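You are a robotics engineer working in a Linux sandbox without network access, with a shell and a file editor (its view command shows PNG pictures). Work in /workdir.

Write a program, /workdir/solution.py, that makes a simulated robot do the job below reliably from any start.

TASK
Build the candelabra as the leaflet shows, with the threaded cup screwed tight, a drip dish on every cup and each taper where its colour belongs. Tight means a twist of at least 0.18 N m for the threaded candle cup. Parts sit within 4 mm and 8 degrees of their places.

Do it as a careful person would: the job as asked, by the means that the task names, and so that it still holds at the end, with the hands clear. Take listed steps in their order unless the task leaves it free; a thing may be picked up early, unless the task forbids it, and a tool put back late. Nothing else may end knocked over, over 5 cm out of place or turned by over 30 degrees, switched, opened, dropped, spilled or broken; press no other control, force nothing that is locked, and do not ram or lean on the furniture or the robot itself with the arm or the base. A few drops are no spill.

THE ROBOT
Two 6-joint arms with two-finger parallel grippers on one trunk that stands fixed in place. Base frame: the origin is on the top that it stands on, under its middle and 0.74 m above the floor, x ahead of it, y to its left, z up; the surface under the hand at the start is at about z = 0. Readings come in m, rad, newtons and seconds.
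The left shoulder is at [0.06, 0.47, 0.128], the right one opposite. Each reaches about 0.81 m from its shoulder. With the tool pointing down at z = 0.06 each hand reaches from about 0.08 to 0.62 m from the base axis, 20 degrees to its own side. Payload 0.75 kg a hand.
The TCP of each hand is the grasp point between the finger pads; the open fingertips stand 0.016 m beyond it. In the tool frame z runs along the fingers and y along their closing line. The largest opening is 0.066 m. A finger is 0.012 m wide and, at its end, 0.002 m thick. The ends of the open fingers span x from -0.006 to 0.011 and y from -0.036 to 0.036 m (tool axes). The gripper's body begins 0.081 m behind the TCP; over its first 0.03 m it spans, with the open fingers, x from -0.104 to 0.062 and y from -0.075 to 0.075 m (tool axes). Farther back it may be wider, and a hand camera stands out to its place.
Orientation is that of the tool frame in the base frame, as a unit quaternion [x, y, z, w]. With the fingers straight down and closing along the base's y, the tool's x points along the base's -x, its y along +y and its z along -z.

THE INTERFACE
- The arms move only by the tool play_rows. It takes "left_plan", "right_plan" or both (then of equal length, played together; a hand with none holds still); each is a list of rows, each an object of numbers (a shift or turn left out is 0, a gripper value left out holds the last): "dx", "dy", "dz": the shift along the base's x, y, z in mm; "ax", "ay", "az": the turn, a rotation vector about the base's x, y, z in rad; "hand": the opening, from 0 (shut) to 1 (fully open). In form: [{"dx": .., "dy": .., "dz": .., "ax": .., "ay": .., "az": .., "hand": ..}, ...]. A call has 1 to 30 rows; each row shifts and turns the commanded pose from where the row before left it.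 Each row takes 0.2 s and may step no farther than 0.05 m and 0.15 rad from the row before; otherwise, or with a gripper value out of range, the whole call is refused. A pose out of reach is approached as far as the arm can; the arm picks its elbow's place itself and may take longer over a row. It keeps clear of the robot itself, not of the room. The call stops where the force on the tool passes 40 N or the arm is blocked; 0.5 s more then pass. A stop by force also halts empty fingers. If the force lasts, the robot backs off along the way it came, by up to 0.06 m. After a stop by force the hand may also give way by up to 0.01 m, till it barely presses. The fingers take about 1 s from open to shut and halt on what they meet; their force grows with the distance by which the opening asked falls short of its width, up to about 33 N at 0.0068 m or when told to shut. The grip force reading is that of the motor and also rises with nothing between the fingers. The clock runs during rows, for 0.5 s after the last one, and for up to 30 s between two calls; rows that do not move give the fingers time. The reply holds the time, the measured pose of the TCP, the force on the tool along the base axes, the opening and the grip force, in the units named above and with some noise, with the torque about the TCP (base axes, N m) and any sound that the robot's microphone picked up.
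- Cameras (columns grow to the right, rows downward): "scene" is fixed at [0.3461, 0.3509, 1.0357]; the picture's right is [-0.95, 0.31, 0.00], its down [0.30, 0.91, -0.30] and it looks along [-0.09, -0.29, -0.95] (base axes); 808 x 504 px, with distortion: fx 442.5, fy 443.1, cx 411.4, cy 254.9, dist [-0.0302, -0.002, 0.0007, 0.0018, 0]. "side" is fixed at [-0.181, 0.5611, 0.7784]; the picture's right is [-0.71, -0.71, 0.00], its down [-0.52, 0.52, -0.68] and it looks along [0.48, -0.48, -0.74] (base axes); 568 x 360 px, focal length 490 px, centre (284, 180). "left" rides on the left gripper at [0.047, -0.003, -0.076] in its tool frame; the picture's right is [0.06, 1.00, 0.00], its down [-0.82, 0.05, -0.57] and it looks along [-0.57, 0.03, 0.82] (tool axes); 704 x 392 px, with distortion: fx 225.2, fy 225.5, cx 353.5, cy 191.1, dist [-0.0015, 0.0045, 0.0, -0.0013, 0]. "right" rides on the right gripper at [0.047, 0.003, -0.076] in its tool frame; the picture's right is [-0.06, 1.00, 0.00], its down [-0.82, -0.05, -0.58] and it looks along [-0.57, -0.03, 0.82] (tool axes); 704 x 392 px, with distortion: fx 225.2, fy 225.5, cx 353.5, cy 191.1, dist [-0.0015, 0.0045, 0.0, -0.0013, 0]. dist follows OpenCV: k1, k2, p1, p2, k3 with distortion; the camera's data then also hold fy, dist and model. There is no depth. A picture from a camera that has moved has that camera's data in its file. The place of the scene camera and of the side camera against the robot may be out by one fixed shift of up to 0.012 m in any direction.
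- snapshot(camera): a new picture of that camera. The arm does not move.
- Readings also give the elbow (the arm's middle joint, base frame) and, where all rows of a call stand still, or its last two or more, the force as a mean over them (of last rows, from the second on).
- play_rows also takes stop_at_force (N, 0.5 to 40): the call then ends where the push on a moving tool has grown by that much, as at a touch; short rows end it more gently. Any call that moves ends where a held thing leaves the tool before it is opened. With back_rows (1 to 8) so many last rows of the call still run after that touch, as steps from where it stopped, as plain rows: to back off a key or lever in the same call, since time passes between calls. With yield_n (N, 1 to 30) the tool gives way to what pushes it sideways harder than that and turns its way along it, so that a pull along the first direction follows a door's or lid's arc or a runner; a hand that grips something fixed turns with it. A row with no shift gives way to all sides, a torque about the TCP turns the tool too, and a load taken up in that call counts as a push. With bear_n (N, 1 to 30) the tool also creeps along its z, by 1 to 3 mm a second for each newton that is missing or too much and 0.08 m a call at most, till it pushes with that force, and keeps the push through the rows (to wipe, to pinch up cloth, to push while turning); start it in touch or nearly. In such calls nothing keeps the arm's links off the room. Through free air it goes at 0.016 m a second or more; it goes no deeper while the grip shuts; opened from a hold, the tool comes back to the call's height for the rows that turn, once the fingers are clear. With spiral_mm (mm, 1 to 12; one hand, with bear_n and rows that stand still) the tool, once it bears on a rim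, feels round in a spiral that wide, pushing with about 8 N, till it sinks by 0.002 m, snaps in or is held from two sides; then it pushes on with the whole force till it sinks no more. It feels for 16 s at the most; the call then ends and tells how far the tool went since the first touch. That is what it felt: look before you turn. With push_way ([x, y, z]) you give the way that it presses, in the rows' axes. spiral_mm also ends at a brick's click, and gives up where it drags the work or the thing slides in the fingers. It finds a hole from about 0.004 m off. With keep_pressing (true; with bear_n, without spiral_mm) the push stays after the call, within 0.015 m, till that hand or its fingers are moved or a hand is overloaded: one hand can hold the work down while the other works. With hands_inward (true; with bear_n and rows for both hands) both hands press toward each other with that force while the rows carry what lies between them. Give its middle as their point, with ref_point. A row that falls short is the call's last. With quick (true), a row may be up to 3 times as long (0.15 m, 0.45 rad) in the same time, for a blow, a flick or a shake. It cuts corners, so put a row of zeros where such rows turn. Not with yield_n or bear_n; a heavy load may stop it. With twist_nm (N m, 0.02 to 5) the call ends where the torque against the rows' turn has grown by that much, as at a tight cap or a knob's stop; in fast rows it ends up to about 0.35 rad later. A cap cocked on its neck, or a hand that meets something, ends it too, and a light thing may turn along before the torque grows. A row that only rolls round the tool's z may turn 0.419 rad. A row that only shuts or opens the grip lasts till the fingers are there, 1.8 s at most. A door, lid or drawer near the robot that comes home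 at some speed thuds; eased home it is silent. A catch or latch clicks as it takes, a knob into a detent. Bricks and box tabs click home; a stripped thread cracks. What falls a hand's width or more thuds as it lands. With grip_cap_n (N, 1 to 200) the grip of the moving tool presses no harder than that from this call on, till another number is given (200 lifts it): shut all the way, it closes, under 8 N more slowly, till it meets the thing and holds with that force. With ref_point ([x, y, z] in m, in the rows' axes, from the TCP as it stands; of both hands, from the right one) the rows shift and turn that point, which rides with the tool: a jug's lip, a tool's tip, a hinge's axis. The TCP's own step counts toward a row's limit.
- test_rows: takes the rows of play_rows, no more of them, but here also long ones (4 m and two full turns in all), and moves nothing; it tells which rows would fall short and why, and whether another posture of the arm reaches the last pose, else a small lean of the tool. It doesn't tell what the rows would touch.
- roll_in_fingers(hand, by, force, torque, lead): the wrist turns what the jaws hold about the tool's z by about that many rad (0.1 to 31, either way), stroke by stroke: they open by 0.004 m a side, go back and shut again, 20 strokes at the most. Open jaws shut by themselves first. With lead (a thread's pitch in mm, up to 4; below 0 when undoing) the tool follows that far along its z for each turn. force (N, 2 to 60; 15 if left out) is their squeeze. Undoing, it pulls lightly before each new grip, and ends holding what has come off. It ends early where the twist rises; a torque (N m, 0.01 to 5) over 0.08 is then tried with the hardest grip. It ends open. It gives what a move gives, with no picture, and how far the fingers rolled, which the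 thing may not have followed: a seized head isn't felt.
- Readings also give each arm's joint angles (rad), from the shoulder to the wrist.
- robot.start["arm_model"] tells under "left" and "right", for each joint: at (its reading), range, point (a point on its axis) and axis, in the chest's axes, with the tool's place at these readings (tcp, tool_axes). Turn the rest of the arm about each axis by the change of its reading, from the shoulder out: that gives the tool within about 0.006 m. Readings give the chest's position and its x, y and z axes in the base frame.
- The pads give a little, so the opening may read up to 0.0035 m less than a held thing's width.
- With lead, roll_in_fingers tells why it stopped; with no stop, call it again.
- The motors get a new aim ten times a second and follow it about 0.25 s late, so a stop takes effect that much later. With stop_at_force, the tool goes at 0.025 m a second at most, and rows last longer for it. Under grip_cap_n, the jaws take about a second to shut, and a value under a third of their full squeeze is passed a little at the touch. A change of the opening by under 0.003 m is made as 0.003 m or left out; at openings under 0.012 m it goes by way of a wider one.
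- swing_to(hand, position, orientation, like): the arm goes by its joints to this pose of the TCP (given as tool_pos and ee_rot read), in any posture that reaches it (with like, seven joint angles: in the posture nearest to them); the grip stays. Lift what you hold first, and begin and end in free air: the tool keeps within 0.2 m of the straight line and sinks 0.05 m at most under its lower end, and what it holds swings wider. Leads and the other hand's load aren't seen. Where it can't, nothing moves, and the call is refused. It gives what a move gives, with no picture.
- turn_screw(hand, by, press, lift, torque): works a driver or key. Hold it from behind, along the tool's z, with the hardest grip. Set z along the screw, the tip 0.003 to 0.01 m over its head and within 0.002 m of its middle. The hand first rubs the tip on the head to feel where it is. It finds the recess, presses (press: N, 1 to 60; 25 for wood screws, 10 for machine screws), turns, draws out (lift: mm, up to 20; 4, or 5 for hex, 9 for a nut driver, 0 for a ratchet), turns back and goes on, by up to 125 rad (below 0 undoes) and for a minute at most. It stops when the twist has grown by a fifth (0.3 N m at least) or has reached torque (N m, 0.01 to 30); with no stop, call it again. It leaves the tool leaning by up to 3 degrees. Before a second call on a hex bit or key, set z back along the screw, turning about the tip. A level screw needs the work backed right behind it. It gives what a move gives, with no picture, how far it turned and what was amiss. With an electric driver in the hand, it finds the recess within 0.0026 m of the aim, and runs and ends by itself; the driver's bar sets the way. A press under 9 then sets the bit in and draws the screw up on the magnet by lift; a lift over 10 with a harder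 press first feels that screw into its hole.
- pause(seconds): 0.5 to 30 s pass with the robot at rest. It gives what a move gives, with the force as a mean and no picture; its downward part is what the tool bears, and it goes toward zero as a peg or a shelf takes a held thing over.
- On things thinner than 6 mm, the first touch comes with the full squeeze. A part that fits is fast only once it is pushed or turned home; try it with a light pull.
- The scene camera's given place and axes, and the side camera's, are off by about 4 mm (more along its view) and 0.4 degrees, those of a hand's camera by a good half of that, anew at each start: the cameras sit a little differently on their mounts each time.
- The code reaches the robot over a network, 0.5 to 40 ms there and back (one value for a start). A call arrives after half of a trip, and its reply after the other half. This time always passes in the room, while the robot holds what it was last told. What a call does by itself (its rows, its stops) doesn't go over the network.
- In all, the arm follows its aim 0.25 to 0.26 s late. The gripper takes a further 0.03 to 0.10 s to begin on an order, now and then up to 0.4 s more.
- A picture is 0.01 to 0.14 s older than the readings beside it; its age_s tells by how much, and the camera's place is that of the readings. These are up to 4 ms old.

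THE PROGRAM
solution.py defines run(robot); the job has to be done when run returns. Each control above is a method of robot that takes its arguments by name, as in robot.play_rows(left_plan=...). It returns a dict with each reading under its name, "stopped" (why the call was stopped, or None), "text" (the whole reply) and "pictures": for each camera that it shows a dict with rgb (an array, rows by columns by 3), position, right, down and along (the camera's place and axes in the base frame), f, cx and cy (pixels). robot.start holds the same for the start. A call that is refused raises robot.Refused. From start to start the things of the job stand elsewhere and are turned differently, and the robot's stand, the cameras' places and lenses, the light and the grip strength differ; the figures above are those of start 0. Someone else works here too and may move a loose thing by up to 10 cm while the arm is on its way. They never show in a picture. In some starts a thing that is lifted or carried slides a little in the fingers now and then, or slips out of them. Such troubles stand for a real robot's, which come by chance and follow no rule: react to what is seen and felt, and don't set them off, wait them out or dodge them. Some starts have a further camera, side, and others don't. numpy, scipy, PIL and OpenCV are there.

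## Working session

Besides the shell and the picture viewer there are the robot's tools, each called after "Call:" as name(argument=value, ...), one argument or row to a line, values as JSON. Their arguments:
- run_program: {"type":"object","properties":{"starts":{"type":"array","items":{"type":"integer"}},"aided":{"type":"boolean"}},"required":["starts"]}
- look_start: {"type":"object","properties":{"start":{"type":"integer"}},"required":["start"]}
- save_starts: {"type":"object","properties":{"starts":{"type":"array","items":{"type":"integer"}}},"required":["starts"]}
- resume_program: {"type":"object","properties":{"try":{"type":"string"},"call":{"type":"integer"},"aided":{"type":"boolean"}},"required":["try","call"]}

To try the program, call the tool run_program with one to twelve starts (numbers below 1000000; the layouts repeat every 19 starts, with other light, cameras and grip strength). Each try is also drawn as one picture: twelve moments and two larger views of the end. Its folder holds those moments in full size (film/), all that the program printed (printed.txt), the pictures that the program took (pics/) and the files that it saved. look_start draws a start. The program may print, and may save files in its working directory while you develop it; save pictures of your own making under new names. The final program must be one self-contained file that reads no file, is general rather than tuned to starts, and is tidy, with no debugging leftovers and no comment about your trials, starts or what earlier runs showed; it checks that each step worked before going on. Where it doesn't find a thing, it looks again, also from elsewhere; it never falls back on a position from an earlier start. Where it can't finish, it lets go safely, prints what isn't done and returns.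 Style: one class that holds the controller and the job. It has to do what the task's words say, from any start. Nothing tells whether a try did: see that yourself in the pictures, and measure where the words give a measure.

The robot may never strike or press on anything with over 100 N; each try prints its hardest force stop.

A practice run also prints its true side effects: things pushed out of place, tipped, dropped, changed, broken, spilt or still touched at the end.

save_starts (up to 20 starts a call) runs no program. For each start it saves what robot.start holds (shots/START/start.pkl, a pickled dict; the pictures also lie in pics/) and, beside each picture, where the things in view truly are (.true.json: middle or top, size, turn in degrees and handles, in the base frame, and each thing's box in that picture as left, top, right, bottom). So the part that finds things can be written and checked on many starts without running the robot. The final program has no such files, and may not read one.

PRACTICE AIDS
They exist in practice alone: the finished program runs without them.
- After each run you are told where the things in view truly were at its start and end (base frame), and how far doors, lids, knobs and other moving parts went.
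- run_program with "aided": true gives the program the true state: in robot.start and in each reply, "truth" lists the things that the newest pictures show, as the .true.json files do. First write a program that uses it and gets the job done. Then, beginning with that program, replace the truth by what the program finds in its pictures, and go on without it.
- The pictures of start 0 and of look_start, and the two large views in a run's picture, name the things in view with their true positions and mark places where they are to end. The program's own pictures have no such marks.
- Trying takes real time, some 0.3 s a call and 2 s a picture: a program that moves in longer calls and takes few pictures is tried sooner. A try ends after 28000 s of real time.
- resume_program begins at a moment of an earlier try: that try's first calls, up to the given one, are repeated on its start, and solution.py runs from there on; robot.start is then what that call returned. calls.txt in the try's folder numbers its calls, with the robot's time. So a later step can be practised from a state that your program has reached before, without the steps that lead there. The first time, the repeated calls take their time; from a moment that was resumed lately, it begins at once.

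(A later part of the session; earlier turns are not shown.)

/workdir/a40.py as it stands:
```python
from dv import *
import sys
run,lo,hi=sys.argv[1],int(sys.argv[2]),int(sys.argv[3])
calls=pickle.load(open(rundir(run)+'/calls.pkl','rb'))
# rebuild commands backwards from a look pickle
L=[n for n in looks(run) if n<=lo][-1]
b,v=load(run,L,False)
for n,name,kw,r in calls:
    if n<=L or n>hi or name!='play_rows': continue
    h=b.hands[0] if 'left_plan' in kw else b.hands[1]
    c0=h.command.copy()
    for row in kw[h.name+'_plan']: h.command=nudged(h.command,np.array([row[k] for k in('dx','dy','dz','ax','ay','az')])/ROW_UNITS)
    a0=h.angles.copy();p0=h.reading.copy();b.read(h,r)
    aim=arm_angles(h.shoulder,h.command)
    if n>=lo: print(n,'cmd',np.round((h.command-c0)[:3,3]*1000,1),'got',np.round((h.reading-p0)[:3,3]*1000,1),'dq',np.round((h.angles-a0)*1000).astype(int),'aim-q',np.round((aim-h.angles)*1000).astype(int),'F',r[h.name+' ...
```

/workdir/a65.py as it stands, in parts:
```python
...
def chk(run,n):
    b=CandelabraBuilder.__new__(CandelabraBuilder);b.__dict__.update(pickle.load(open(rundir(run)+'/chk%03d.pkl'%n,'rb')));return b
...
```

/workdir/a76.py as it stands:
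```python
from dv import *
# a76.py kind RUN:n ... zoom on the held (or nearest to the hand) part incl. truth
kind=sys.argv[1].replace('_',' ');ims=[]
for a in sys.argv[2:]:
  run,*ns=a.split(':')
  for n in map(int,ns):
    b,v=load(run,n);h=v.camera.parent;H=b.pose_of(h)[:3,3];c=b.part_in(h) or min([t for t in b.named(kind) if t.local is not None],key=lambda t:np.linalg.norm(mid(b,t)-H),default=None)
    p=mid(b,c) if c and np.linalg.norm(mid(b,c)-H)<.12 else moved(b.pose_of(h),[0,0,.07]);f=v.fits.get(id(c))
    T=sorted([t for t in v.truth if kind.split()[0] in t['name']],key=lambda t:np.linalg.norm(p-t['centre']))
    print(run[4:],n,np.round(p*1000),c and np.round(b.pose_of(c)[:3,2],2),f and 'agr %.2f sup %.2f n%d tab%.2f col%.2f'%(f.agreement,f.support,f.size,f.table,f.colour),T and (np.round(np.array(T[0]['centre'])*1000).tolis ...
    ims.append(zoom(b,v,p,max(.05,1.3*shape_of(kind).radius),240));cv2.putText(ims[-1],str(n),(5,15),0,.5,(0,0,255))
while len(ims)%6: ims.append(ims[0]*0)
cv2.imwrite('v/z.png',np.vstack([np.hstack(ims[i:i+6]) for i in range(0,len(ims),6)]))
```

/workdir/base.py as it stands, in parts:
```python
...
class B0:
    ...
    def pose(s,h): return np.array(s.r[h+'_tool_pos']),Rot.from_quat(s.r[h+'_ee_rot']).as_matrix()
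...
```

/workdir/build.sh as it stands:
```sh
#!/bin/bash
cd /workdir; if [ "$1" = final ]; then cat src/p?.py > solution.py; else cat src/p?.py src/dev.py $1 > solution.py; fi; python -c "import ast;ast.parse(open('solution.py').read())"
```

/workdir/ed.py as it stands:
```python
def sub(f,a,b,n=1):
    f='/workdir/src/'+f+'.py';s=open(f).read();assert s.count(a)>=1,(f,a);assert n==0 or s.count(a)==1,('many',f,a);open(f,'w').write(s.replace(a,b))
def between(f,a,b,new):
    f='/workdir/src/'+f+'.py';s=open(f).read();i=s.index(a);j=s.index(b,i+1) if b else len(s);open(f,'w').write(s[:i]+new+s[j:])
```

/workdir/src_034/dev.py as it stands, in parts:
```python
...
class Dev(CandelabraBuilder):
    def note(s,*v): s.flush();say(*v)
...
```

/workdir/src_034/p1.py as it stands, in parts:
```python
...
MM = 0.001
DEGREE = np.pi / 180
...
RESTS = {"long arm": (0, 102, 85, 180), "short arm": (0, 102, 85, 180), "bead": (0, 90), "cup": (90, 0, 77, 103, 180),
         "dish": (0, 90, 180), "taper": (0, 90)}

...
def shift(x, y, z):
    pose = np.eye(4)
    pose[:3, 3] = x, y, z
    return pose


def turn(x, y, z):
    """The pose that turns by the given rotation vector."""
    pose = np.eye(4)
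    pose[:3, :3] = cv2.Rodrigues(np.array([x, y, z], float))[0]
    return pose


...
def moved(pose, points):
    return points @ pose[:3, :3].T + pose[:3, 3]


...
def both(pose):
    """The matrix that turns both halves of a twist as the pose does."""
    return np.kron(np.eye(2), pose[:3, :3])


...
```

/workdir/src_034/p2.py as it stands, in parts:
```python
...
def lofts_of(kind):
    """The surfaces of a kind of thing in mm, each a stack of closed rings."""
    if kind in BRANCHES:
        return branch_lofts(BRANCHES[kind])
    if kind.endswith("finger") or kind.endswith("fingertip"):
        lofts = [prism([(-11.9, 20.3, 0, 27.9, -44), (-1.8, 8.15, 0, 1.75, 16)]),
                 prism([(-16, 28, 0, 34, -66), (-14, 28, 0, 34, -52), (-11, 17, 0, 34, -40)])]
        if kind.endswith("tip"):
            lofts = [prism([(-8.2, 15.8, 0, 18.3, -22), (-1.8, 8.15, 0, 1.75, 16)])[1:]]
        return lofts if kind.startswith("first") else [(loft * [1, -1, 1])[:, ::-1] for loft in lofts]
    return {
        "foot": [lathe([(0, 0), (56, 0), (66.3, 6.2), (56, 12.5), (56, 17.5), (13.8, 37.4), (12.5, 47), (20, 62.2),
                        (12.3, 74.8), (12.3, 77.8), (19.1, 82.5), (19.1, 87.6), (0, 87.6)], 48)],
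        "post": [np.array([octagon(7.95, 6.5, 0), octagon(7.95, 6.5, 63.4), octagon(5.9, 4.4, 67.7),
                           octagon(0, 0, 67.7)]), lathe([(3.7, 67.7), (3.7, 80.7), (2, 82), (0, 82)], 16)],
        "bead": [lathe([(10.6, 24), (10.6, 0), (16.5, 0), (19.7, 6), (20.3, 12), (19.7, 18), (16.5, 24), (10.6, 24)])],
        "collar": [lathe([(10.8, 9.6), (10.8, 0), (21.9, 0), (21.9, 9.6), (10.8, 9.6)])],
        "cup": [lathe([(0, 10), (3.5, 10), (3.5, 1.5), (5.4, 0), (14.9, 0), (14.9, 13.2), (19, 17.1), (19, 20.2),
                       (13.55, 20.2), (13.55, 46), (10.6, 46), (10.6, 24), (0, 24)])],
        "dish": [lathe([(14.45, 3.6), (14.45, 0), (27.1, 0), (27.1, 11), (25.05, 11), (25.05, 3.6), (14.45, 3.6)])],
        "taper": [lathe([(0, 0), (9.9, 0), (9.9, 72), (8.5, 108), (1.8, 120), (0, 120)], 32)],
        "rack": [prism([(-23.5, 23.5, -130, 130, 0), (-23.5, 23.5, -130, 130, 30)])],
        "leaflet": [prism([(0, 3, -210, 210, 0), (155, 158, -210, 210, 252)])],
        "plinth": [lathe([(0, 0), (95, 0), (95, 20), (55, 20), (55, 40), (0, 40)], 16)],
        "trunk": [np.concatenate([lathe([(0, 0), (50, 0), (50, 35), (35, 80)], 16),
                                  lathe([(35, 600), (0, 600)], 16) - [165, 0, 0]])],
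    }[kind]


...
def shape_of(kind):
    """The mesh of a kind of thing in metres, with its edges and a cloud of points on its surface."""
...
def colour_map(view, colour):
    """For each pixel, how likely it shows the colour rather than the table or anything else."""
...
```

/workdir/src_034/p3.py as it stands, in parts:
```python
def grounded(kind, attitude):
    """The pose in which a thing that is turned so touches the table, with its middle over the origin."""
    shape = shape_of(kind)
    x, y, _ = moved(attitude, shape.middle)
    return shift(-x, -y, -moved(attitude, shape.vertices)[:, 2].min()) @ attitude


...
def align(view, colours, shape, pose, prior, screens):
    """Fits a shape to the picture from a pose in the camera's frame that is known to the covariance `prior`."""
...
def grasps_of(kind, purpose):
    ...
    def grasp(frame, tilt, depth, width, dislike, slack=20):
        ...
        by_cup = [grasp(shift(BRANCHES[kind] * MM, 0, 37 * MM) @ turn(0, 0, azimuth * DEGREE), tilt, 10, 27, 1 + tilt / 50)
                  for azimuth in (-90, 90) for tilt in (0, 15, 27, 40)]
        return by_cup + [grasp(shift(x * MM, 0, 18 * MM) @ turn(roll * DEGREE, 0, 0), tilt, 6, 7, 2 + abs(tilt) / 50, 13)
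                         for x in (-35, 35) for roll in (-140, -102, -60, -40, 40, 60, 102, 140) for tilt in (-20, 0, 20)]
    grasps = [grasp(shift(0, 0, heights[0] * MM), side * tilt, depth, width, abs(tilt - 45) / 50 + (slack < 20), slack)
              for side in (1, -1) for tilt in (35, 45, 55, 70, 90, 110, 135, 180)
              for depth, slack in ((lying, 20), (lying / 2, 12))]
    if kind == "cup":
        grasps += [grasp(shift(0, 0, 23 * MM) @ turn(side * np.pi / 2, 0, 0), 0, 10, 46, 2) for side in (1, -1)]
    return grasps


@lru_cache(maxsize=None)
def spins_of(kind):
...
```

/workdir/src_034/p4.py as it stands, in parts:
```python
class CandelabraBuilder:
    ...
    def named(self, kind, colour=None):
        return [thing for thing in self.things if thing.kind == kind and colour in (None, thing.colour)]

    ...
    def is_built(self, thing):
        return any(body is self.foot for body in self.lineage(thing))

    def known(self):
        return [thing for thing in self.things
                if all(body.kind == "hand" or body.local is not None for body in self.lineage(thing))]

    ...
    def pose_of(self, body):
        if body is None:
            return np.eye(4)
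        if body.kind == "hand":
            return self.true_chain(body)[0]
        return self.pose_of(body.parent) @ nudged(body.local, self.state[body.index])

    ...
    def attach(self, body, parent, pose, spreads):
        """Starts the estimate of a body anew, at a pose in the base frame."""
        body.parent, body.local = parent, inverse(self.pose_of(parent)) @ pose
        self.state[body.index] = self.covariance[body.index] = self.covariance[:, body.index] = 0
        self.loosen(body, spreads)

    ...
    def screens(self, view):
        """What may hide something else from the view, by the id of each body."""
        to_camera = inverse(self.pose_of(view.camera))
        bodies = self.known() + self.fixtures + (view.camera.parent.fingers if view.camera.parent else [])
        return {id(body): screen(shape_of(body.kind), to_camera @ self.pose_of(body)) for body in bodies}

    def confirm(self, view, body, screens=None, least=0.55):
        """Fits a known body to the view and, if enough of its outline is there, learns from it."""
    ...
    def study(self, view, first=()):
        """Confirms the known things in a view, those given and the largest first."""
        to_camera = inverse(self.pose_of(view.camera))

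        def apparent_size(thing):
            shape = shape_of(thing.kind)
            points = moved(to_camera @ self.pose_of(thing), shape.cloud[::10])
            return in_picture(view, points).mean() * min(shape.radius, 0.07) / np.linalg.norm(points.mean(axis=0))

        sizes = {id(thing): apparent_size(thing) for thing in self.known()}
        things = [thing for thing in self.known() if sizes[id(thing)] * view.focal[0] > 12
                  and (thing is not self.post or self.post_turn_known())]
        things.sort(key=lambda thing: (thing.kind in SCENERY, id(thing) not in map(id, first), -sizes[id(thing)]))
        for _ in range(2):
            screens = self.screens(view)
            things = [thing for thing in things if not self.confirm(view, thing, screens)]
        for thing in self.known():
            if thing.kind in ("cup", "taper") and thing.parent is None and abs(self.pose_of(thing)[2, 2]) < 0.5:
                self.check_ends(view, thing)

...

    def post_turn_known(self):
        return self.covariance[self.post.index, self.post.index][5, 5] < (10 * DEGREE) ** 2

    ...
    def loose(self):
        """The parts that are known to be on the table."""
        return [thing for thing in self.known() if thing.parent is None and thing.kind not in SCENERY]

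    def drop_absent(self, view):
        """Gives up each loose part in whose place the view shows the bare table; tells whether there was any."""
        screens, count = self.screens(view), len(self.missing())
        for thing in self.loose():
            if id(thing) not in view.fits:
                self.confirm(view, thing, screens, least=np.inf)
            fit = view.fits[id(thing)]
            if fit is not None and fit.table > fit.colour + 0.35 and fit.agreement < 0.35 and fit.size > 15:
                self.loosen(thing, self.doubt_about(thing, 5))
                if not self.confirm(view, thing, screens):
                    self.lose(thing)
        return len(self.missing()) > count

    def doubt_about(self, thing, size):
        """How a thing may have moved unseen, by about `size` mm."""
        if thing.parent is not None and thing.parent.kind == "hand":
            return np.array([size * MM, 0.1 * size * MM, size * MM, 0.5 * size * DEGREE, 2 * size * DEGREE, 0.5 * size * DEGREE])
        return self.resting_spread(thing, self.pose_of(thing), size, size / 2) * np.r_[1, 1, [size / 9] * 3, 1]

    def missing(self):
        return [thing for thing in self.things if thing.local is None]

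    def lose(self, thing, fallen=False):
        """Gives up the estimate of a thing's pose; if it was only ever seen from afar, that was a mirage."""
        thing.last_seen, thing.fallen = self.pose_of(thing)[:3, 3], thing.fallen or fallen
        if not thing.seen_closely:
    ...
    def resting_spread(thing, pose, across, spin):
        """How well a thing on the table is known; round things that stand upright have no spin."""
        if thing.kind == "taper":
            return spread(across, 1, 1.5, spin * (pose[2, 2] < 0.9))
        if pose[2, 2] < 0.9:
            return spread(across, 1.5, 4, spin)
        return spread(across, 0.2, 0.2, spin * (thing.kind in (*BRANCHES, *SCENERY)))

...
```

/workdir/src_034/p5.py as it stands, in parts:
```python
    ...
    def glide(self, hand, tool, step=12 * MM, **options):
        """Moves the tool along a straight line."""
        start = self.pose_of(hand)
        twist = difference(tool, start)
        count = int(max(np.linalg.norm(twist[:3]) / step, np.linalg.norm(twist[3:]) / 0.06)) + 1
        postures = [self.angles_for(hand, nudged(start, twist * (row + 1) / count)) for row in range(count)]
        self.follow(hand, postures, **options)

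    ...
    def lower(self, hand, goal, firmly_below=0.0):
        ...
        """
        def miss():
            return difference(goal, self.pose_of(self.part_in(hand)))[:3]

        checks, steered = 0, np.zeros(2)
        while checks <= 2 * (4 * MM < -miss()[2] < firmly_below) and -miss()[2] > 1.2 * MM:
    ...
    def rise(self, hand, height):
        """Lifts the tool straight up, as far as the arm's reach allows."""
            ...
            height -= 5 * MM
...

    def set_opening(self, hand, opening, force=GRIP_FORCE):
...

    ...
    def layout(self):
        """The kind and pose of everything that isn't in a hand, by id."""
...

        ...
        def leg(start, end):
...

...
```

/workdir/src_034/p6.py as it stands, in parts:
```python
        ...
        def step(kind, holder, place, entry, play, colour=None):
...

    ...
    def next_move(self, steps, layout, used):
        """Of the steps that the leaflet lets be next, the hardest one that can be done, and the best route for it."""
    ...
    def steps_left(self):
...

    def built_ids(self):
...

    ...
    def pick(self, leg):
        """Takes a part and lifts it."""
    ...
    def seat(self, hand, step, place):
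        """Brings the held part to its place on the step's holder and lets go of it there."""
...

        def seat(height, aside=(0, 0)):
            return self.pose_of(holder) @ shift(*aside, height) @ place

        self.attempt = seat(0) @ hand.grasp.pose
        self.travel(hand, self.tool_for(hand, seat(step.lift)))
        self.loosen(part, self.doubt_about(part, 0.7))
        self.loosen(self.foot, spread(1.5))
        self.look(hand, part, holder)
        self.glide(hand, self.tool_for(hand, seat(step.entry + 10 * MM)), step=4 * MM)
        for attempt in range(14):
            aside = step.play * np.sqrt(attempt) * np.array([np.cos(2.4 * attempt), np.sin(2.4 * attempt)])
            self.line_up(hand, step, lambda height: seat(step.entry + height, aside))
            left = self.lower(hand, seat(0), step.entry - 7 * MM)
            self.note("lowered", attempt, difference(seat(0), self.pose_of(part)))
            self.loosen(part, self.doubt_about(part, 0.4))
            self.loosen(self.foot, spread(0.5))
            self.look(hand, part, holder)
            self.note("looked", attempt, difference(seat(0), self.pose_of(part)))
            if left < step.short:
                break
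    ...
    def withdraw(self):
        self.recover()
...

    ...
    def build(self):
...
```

```bash
cd /workdir && cat > e_14.py <<'E'
from ed import *
sub('p2','(9.9, 0), (9.9, 72), (8.5, 108), (1.8, 120)','(10, 0), (10, 72), (8.3, 108), (1.8, 120)')
sub('p1','"dish": (0, 90, 180)','"dish": (0, 90)')
between('p4','''        for thing in self.known():
            if thing.kind in ("cup", "taper") and thing.parent is None''','''    def post_turn_known''','''        for thing in self.loose():
            lying = abs(self.pose_of(thing)[2, 2]) < 0.5
            if thing.kind in ("cup", "taper") and lying or thing.kind == "dish" and thing.fallen:
                self.check_ends(view, thing)

    def check_ends(self, view, thing):
        """Turns the estimate of a thing end for end if the view clearly speaks for that."""
        fit, shape = view.fits.get(id(thing)), shape_of(thing.kind)
        if fit is None or fit.size < 40 or thing.kind == "dish" and np.linalg.norm(fit.pose[:3, 3]) > 0.23:
            return
        eye, flip = self.pose_of(view.camera), shift(*shape.middle) @ turn(np.pi, 0, 0) @ shift(*-shape.middle)
        spreads = self.resting_spread(thing, self.pose_of(thing), 3, 4)
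        others = [faces for key, faces in self.screens(view).items() if key != id(thing)]
        rival = align(view, colour_map(view, thing.colour), shape, fit.pose @ flip,
                      both(eye).T @ np.diag(spreads ** 2) @ both(eye), others)
        if rival is None or rival.agreement < 0.4:
            return
        if rival.agreement > fit.agreement + 0.15 if thing.kind == "dish" else rival.support > fit.support + 0.08:
            self.attach(thing, None, eye @ rival.pose, spreads)
            self.confirm(view, thing)

''')
E
cat ed.py; python e_14.py; sed -n '/def study/,/def fits_for/p' src/p4.py | tail -32; ./L.sh 034_start6 214 282 look | grep -v down
```

```text
def sub(f,a,b,n=1):
    f='/workdir/src/'+f+'.py';s=open(f).read();assert s.count(a)>=1,(f,a);assert n==0 or s.count(a)==1,('many',f,a);open(f,'w').write(s.replace(a,b))
def between(f,a,b,new):
    f='/workdir/src/'+f+'.py';s=open(f).read();i=s.index(a);j=s.index(b,i+1) if b else len(s);open(f,'w').write(s[:i]+new+s[j:])
        sizes = {id(thing): apparent_size(thing) for thing in self.known()}
        things = [thing for thing in self.known() if sizes[id(thing)] * view.focal[0] > 12
                  and (thing is not self.post or self.post_turn_known())]
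        things.sort(key=lambda thing: (thing.kind in SCENERY, id(thing) not in map(id, first), -sizes[id(thing)]))
        for _ in range(2):
            screens = self.screens(view)
            things = [thing for thing in things if not self.confirm(view, thing, screens)]
        for thing in self.loose():
            lying = abs(self.pose_of(thing)[2, 2]) < 0.5
            if thing.kind in ("cup", "taper") and lying or thing.kind == "dish" and thing.fallen:
                self.check_ends(view, thing)

    def check_ends(self, view, thing):
        """Turns the estimate of a thing end for end if the view clearly speaks for that."""
        fit, shape = view.fits.get(id(thing)), shape_of(thing.kind)
        if fit is None or fit.size < 40 or thing.kind == "dish" and np.linalg.norm(fit.pose[:3, 3]) > 0.23:
            return
        eye, flip = self.pose_of(view.camera), shift(*shape.middle) @ turn(np.pi, 0, 0) @ shift(*-shape.middle)
        spreads = self.resting_spread(thing, self.pose_of(thing), 3, 4)
        others = [faces for key, faces in self.screens(view).items() if key != id(thing)]
        rival = align(view, colour_map(view, thing.colour), shape, fit.pose @ flip,
                      both(eye).T @ np.diag(spreads ** 2) @ both(eye), others)
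        if rival is None or rival.agreement < 0.4:
            return
        if rival.agreement > fit.agreement + 0.15 if thing.kind == "dish" else rival.support > fit.support + 0.08:
            self.attach(thing, None, eye @ rival.pose, spreads)
            self.confirm(view, thing)

    def post_turn_known(self):
        return self.covariance[self.post.index, self.post.index][5, 5] < (10 * DEGREE) ** 2

    def fits_for(self, view, thing):
221 363s CHK
 look 221 right: cup+66
 look 222 scene: foo!80 cup!22 tap!94 tap!62 tap!50 tap!94 tap!73 dis!89 dis!85 dis!76 dis!77 dis!94
222 363s leg cup right 1 1.50 0.06
 look 225 right: cup+83
 look 227 right: cup+75
229 371s grip cup 36.70
230 372s TROUBLE the fingers missed the cup
230 372s CHK
 look 234 scene: foo!78 cup!88 tap!94 tap!62 tap!50 tap!82 tap!73 dis!89 dis!81 dis!85 dis!77 dis!95
234 380s leg cup right 1 1.68 0.09
 look 237 right: cup+86 dis+95
 look 239 right: cup+75 dis+95
241 391s grip cup 27.30
 look 243 right: cup+71 dis+97
 look 246 right: lea+84 foo+94 lon+83 sho+55 cup+62 bea+100 col+77 tap+99 tap+98 tap+99 rac+59 dis+79
 look 248 right: lea+82 foo+96 lon+86 sho+62 cup+58 bea+100 col+79 tap+98 tap+97 tap+100 rac+71 dis+79
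 look 251 right: lea+85 foo+96 lon+82 sho+66 cup+61 bea+97 col+77 tap+99 tap+99 tap+100 rac+70 dis+79
 look 253 right: lea+83 foo+96 lon+82 sho+60 cup+55 bea+89 col+75 tap+99 tap+99 tap+100 rac+72 dis+80
257 410s lowered 0 [-0.5 -1.4 -2.9 | -1.2 0.3 0.1]
 look 258 right: lea+87 foo+96 lon+81 sho+76 cup+74 bea+93 col+78 tap+98 tap+98 tap+100 rac!47 dis+82
258 410s looked 0 [-0.6 -1.1 -2.7 | -1.1 0.4 0.1]
260 415s stroke 0 False False 2.03 5.50 26.90
 look 264 right: foo+94 lon+74 sho+87 cup+84 bea!94 col+86 dis+58 dis+91
264 424s centre [1.37, 3.502, 3.18]
265 425s centre [0.459, 2.101, -2.614]
266 426s centre [0.344, 1.953, -2.862]
267 427s centre [0.563, 1.568, -3.818]
268 428s centre [0.205, 0.028, -4.005]
269 429s TROUBLE the fingers aren't round the cup
269 429s CHK
 look 274 scene: foo!86 tap!100 tap!56 tap!50 tap!83 tap!73 dis!89 dis!83 dis!87 dis!77 dis!95
 look 278 right: lea+100 foo+94 lon+80 sho+86 cup+82 bea!80 col!50
 look 280 right: lea+100 foo+93 lon+78 sho+85 cup+86 bea!86 col+67
282 454s grip cup 27.10
```

```bash
cd /workdir && cat a58.py | head -30; python a40.py 034_start6 224 230; python a76.py cup 034_start6:221:225:227:237:239:243
```

```text
from dv import *
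import sys,re
# misses of every grip: after each call from the last look to the closing
def grips(run):
    d=rundir(run);calls={c[0]:c for c in pickle.load(open(d+'/calls.pkl','rb'))};L=looks(run);leg=None
    for l in open(d+'/log.txt'):
        w=l.split()
        if len(w)>2 and w[2]=='leg': leg=int(w[0]),w[3] if w[3] not in('long','short') else w[3]+' arm'
        if len(w)>2 and leg and (w[2]=='grip' or 'something is in' in l):
            n=int(w[0]);ls=[x for x in L if leg[0]<x<n]
            if not ls: continue
            b0=load(run,ls[0],False)[0]
            b,v=load(run,ls[-1],False);h=v.camera.parent;take=b.attempt
            i=min([i for i,t in enumerate(b0.things) if t.kind==leg[1] and t.local is not None],key=lambda i:np.linalg.norm(mid(b0,b0.things[i])[:2]-take[:2,3]))
            held=inverse(take)@b0.pose_of(b0.things[i]);b.study(v,[b.things[i]]);out=[]
            for k in range(ls[-1],n+1):
                if calls[k][1]!='snapshot': b.read(h,calls[k][3])
                out.append(-difference(b.pose_of(b.things[i])@inverse(held),b.pose_of(h))[:3]*1000)
            yield n,leg[1],h.name,len(ls),out,l.split()[-1]
            leg=None
if __name__=='__main__':
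  for run in sys.argv[1:]:
    for n,k,h,nl,out,res in grips(run): print(run[-3:],n,k[:4],h[0],nl,' '.join('(%.1f %.1f %.1f)'%tuple(o) for o in out[1:]),res)
224 cmd [ -5.   -4.3 -20.9] got [-3.6 -1.7 -1.1] dq [ -11  176 -301   14  426 -195] aim-q [ -5  -2 -14   3   2  -8] F [-9.5, -0.5, -1.6]
226 cmd [ -2.5   0.2 -45.8] got [  0.2  -0.3 -40.3] dq [  -1   39   74    1 -118   -4] aim-q [-4  0  1  3 -6 -5] F [2.6, 0.0, 3.7]
228 cmd [ -0.5  -0.  -19.1] got [  0.1  -0.2 -18.6] dq [  0  28  18  -1 -40   4] aim-q [ -4  -6  14   5 -20   0] F [3.0, 0.4, 4.2]
229 cmd [0. 0. 0.] got [-1.2  0.  -3.5] dq [  0   0  12   1 -13   4] aim-q [-4 -7  2  4 -7 -5] F [2.5, 0.0, 6.4]
230 cmd [0. 0. 0.] got [-0.2  0.  -0.2] dq [0 0 0 0 0 0] aim-q [-4 -7  1  4 -7 -5] F [3.3, -0.3, 2.7]
start6 221 [ 541. -461.   23.] [-0.  0.  1.] agr 0.66 sup 0.36 n184 tab0.00 col0.78 ([535.0, -466.0, 23.0], 0) gap 43.5
start6 225 [ 541. -462.   23.] [-0.  0.  1.] agr 0.83 sup 0.41 n141 tab0.00 col0.85 ([535.0, -466.0, 23.0], 0) gap 47.5
start6 227 [ 541. -462.   23.] [-0. -0.  1.] agr 0.75 sup 0.36 n178 tab0.00 col0.80 ([535.0, -466.0, 23.0], 0) gap 47.5
start6 237 [ 540. -464.   23.] [-0.  0.  1.] agr 0.86 sup 0.46 n138 tab0.00 col0.82 ([537.0, -466.0, 23.0], 0) gap 46.6
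start6 239 [ 540. -464.   23.] [-0.  0.  1.] agr 0.75 sup 0.41 n177 tab0.00 col0.79 ([537.0, -466.0, 23.0], 0) gap 46.6
start6 243 [ 540. -464.   82.] [ 0.01 -0.01  1.  ] agr 0.71 sup 0.34 n193 tab0.00 col0.55 ([536.0, -465.0, 84.0], 0) gap 27.3
```

View /workdir/v/z.png

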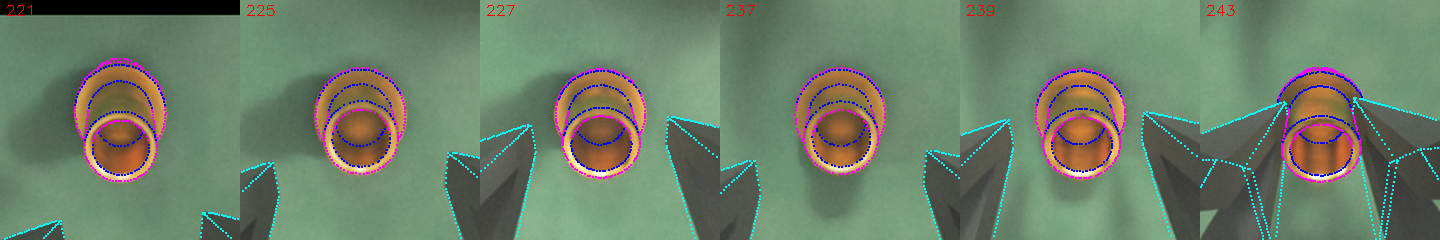

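```bash
cd /workdir && cat > e_15.py <<'E'
from ed import *
sub('p6','''        def miss():
            return moved(self.pose_of(cup), grasp.pose[:3, 3]) - self.pose_of(hand)[:3, 3]
''','''        def miss():
            offset = moved(self.pose_of(cup), grasp.pose[:3, 3]) - self.pose_of(hand)[:3, 3]
            return offset - [0, 0, np.clip(offset[2], -1.5 * MM, 0)]  # a little too high does no harm
''')
sub('p6','''        def seat(height, aside=(0, 0)):
            return self.pose_of(holder) @ shift(*aside, height) @ place
''','''        def seat(height, aside=(0, 0)):
            return shift(*aside, 0) @ self.pose_of(holder) @ shift(0, 0, height) @ place
''')
sub('p6','''        for attempt in range(14):
            aside = step.play * np.sqrt(attempt) * np.array([np.cos(2.4 * attempt), np.sin(2.4 * attempt)])
''','''        sight = (self.pose_of(part) - self.pose_of(hand.camera))[:2, 3]
        along, across = np.array([sight, [-sight[1], sight[0]]]) / np.linalg.norm(sight)
        for attempt in range(10):  # a spiral that is drawn out along the line of sight, where the eye errs most
            aside = np.sqrt(attempt) * ((step.play + 0.6 * MM) * np.cos(2.4 * attempt) * along
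                                        + 0.8 * step.play * np.sin(2.4 * attempt) * across)
''')
E
python e_15.py; cat > a97.py <<'E'
from a13 import *
from a65 import chk
b=chk('034_start9',473)
for t in b.things: t.seatings=0
d=[t for t in b.named('dish') if not b.is_built(t)][0]
for xy in((.3,-.28),(.25,.25),(.45,.2),(.16,-.15)):
  for tilt in(180,90):
    b.attach(d,None,shift(*xy,0)@grounded('dish',turn(tilt*DEGREE,0,0)),np.zeros(6));t0=time.time()
    st,r=b.next_move(b.steps_left(),b.layout(),b.built_ids())
    print(xy,tilt,r and [(l.hand.name,round(l.cost,1),np.round(l.target[:3,3]*100).tolist(),round(l.target[2,2],1)) for l in r],'%.0fs'%(time.time()-t0))
E
python a97.py
```

```text
Traceback (most recent call last):
  File "/workdir/a97.py", line 3, in <module>
    b=chk('034_start9',473)
  File "/workdir/a65.py", line 6, in chk
    b=CandelabraBuilder.__new__(CandelabraBuilder);b.__dict__.update(pickle.load(open(rundir(run)+'/chk%03d.pkl'%n,'rb')));return b
                                                                                 ~~~~^^^^^^^^^^^^^^^^^^^^^^^^^^^^^^^^^^^
FileNotFoundError: [Errno 2] No such file or directory: '/workdir/runs/034_start9/chk473.pkl'
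```

```bash
cd /workdir && sed -i 's/,473)/,472)/' a97.py; python a97.py
```

```text
(0.3, -0.28) 180 None 2s
(0.3, -0.28) 90 [('right', np.float64(2.2), [30.0, -32.0, -0.0], np.float64(1.0)), ('right', np.float64(1.4), [31.0, -5.0, 18.0], np.float64(1.0))] 2s
(0.25, 0.25) 180 None 2s
(0.25, 0.25) 90 [('left', np.float64(2.7), [44.0, 8.0, 0.0], np.float64(1.0)), ('left', np.float64(1.5), [31.0, -5.0, 18.0], np.float64(1.0))] 1s
(0.45, 0.2) 180 None 2s
(0.45, 0.2) 90 [('left', np.float64(3.6), [44.0, 8.0, 0.0], np.float64(1.0)), ('left', np.float64(1.5), [31.0, -5.0, 18.0], np.float64(1.0))] 2s
(0.16, -0.15) 180 None 2s
(0.16, -0.15) 90 [('right', np.float64(3.1), [30.0, -32.0, -0.0], np.float64(1.0)), ('right', np.float64(1.4), [31.0, -5.0, 18.0], np.float64(1.0))] 2s
```

```bash
cd /workdir && cat > e_16.py <<'E'
from ed import *
sub('p3','''for side in (1, -1)]
    return grasps
''','''for side in (1, -1)]
    if kind == "dish":  # for one that lies upside down
        grasps += [grasp(shift(0, 0, 3.5 * MM), tilt, lying, width, 0) for tilt in (-145, -135, 135, 145)]
    return grasps
''')
E
python e_16.py; python a97.py | grep ' 180 '
```

```text
(0.3, -0.28) 180 None 3s
(0.25, 0.25) 180 [('left', np.float64(2.5), [31.0, 16.0, 3.0], np.float64(0.0)), ('left', np.float64(3.6), [44.0, 8.0, 0.0], np.float64(1.0)), ('left', np.float64(1.5), [31.0, -5.0, 18.0], np.float64(1.0))] 3s
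(0.45, 0.2) 180 [('left', np.float64(2.3), [31.0, 16.0, 3.0], np.float64(0.0)), ('left', np.float64(3.6), [44.0, 8.0, 0.0], np.float64(1.0)), ('left', np.float64(1.5), [31.0, -5.0, 18.0], np.float64(1.0))] 3s
(0.16, -0.15) 180 None 3s
```

```bash
cd /workdir && for d in runs/02[5-9]* runs/03*; do grep -B6 "slipped out" $d/log.txt | awk -v d=${d:5} '/ grip /{g=$1" "$4" "$5} /accept/{a=$1" "$5" "$6" "$7} /TROUBLE.*slipped/{print d, "grip",g, "| acc",a, "|", $1,$5,$6}'; done; grep -c "turned in the fingers" runs/03*/log.txt | grep -v ':0'
```

```text
031_start1 grip 174 cup 25.90 | acc 175 in row 4 | 175 cup slipped
031_start12 grip 150 collar 40.80 | acc 151 in row 1 | 151 collar slipped
032_start15 grip 42 long arm | acc 46 in row 13 | 46 long arm
032_start2 grip 45 long arm | acc 46 in row 6 | 46 long arm
033_start17 grip 314 dish 51.30 | acc 315 in row 7 | 315 dish slipped
033_start3 grip 508 dish 51.00 | acc 509 in row 7 | 509 dish slipped
033_start3 grip 530 dish 52.50 | acc 531 in row 7 | 531 dish slipped
033_start8 grip 331 dish 51.50 | acc 332 in row 6 | 332 dish slipped
034_start16 grip 341 dish 51.50 | acc 344 (right hand): the | 344 dish slipped
034_start28 grip 343 dish 51.60 | acc 344 in row 7 | 344 dish slipped
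034_start28 grip 490 dish 52.80 | acc 491 in row 6 | 491 dish slipped
--
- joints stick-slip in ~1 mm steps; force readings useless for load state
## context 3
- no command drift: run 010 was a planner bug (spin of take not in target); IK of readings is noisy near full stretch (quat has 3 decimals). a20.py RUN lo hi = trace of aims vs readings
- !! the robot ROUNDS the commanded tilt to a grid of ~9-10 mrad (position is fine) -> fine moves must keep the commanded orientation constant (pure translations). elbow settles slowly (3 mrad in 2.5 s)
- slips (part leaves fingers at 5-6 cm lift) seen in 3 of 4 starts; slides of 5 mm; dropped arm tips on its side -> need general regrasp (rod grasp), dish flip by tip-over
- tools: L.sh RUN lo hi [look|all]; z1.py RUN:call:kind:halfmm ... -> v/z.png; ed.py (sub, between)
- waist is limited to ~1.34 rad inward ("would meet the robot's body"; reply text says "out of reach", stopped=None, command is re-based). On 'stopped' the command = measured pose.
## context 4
--
- screwing: own strokes fine. torque ramps .33 Nm/rad then steeper; shallow grip slips at .3, deep grip (tips 3 mm over flange) .66 with no crack, foot spins ~.6; wrist friction .04
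## context 7
- taper profile r9.9 to z72, 8.5 at 108; cup floor at 24. steep tilts hide the taper base (off-axis filter). pushing >30 N can silently alter the robot's command -> fix_command in every travel
- never open the fingers after the cup squeezed out (nearly tipped the candelabra). a50.py RUN:n.. overlays -> v/o.png; a54.py RUN:n:kind:half edge detail; a55 aim-q per look; a56 torque per strokegrep: runs/02[5-9]*/log.txt: No such file or directory
```

```bash
cd /workdir && cat > m30.py <<'E'
def guard(b):
    t=b.__class__.tried
    def tried(s,a):
        ok=t(s,a);s.ntrouble=getattr(s,'ntrouble',0)+(not ok)
        if s.ntrouble>=10 or TAP.n>520 and not s.done: raise SystemError('too much trouble')
        return ok
    b.__class__.tried=tried
def MAIN(b):
    guard(b);C=b.__class__
    C.steps_left=lambda s:[x for x in s.steps if x.part is None and (x.kind=='long arm' or x.colour=='blue')]
    C.hard_to_screw=lambda s,l:False
    def inspect(s): s.withdraw();s.done=True
    C.inspect=inspect;pick=C.pick;b.drops=0
    def dropping(s,leg):
        pick(s,leg);p=leg.part
        if p.kind=='taper' and not getattr(p,'dropped',0):
            p.dropped=1;s.drops+=1
            if s.drops==2: s.rise(leg.hand,.06);s.glide(leg.hand,shift(-.05,0,0)@s.pose_of(leg.hand))
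            else: s.glide(leg.hand,shift(-.006,0,0)@s.pose_of(leg.hand))
            s.note('DROP');s.set_opening(leg.hand,40)
    C.pick=dropping
    b.build()
E
./build.sh m30.py
```

```text
(no output)
```

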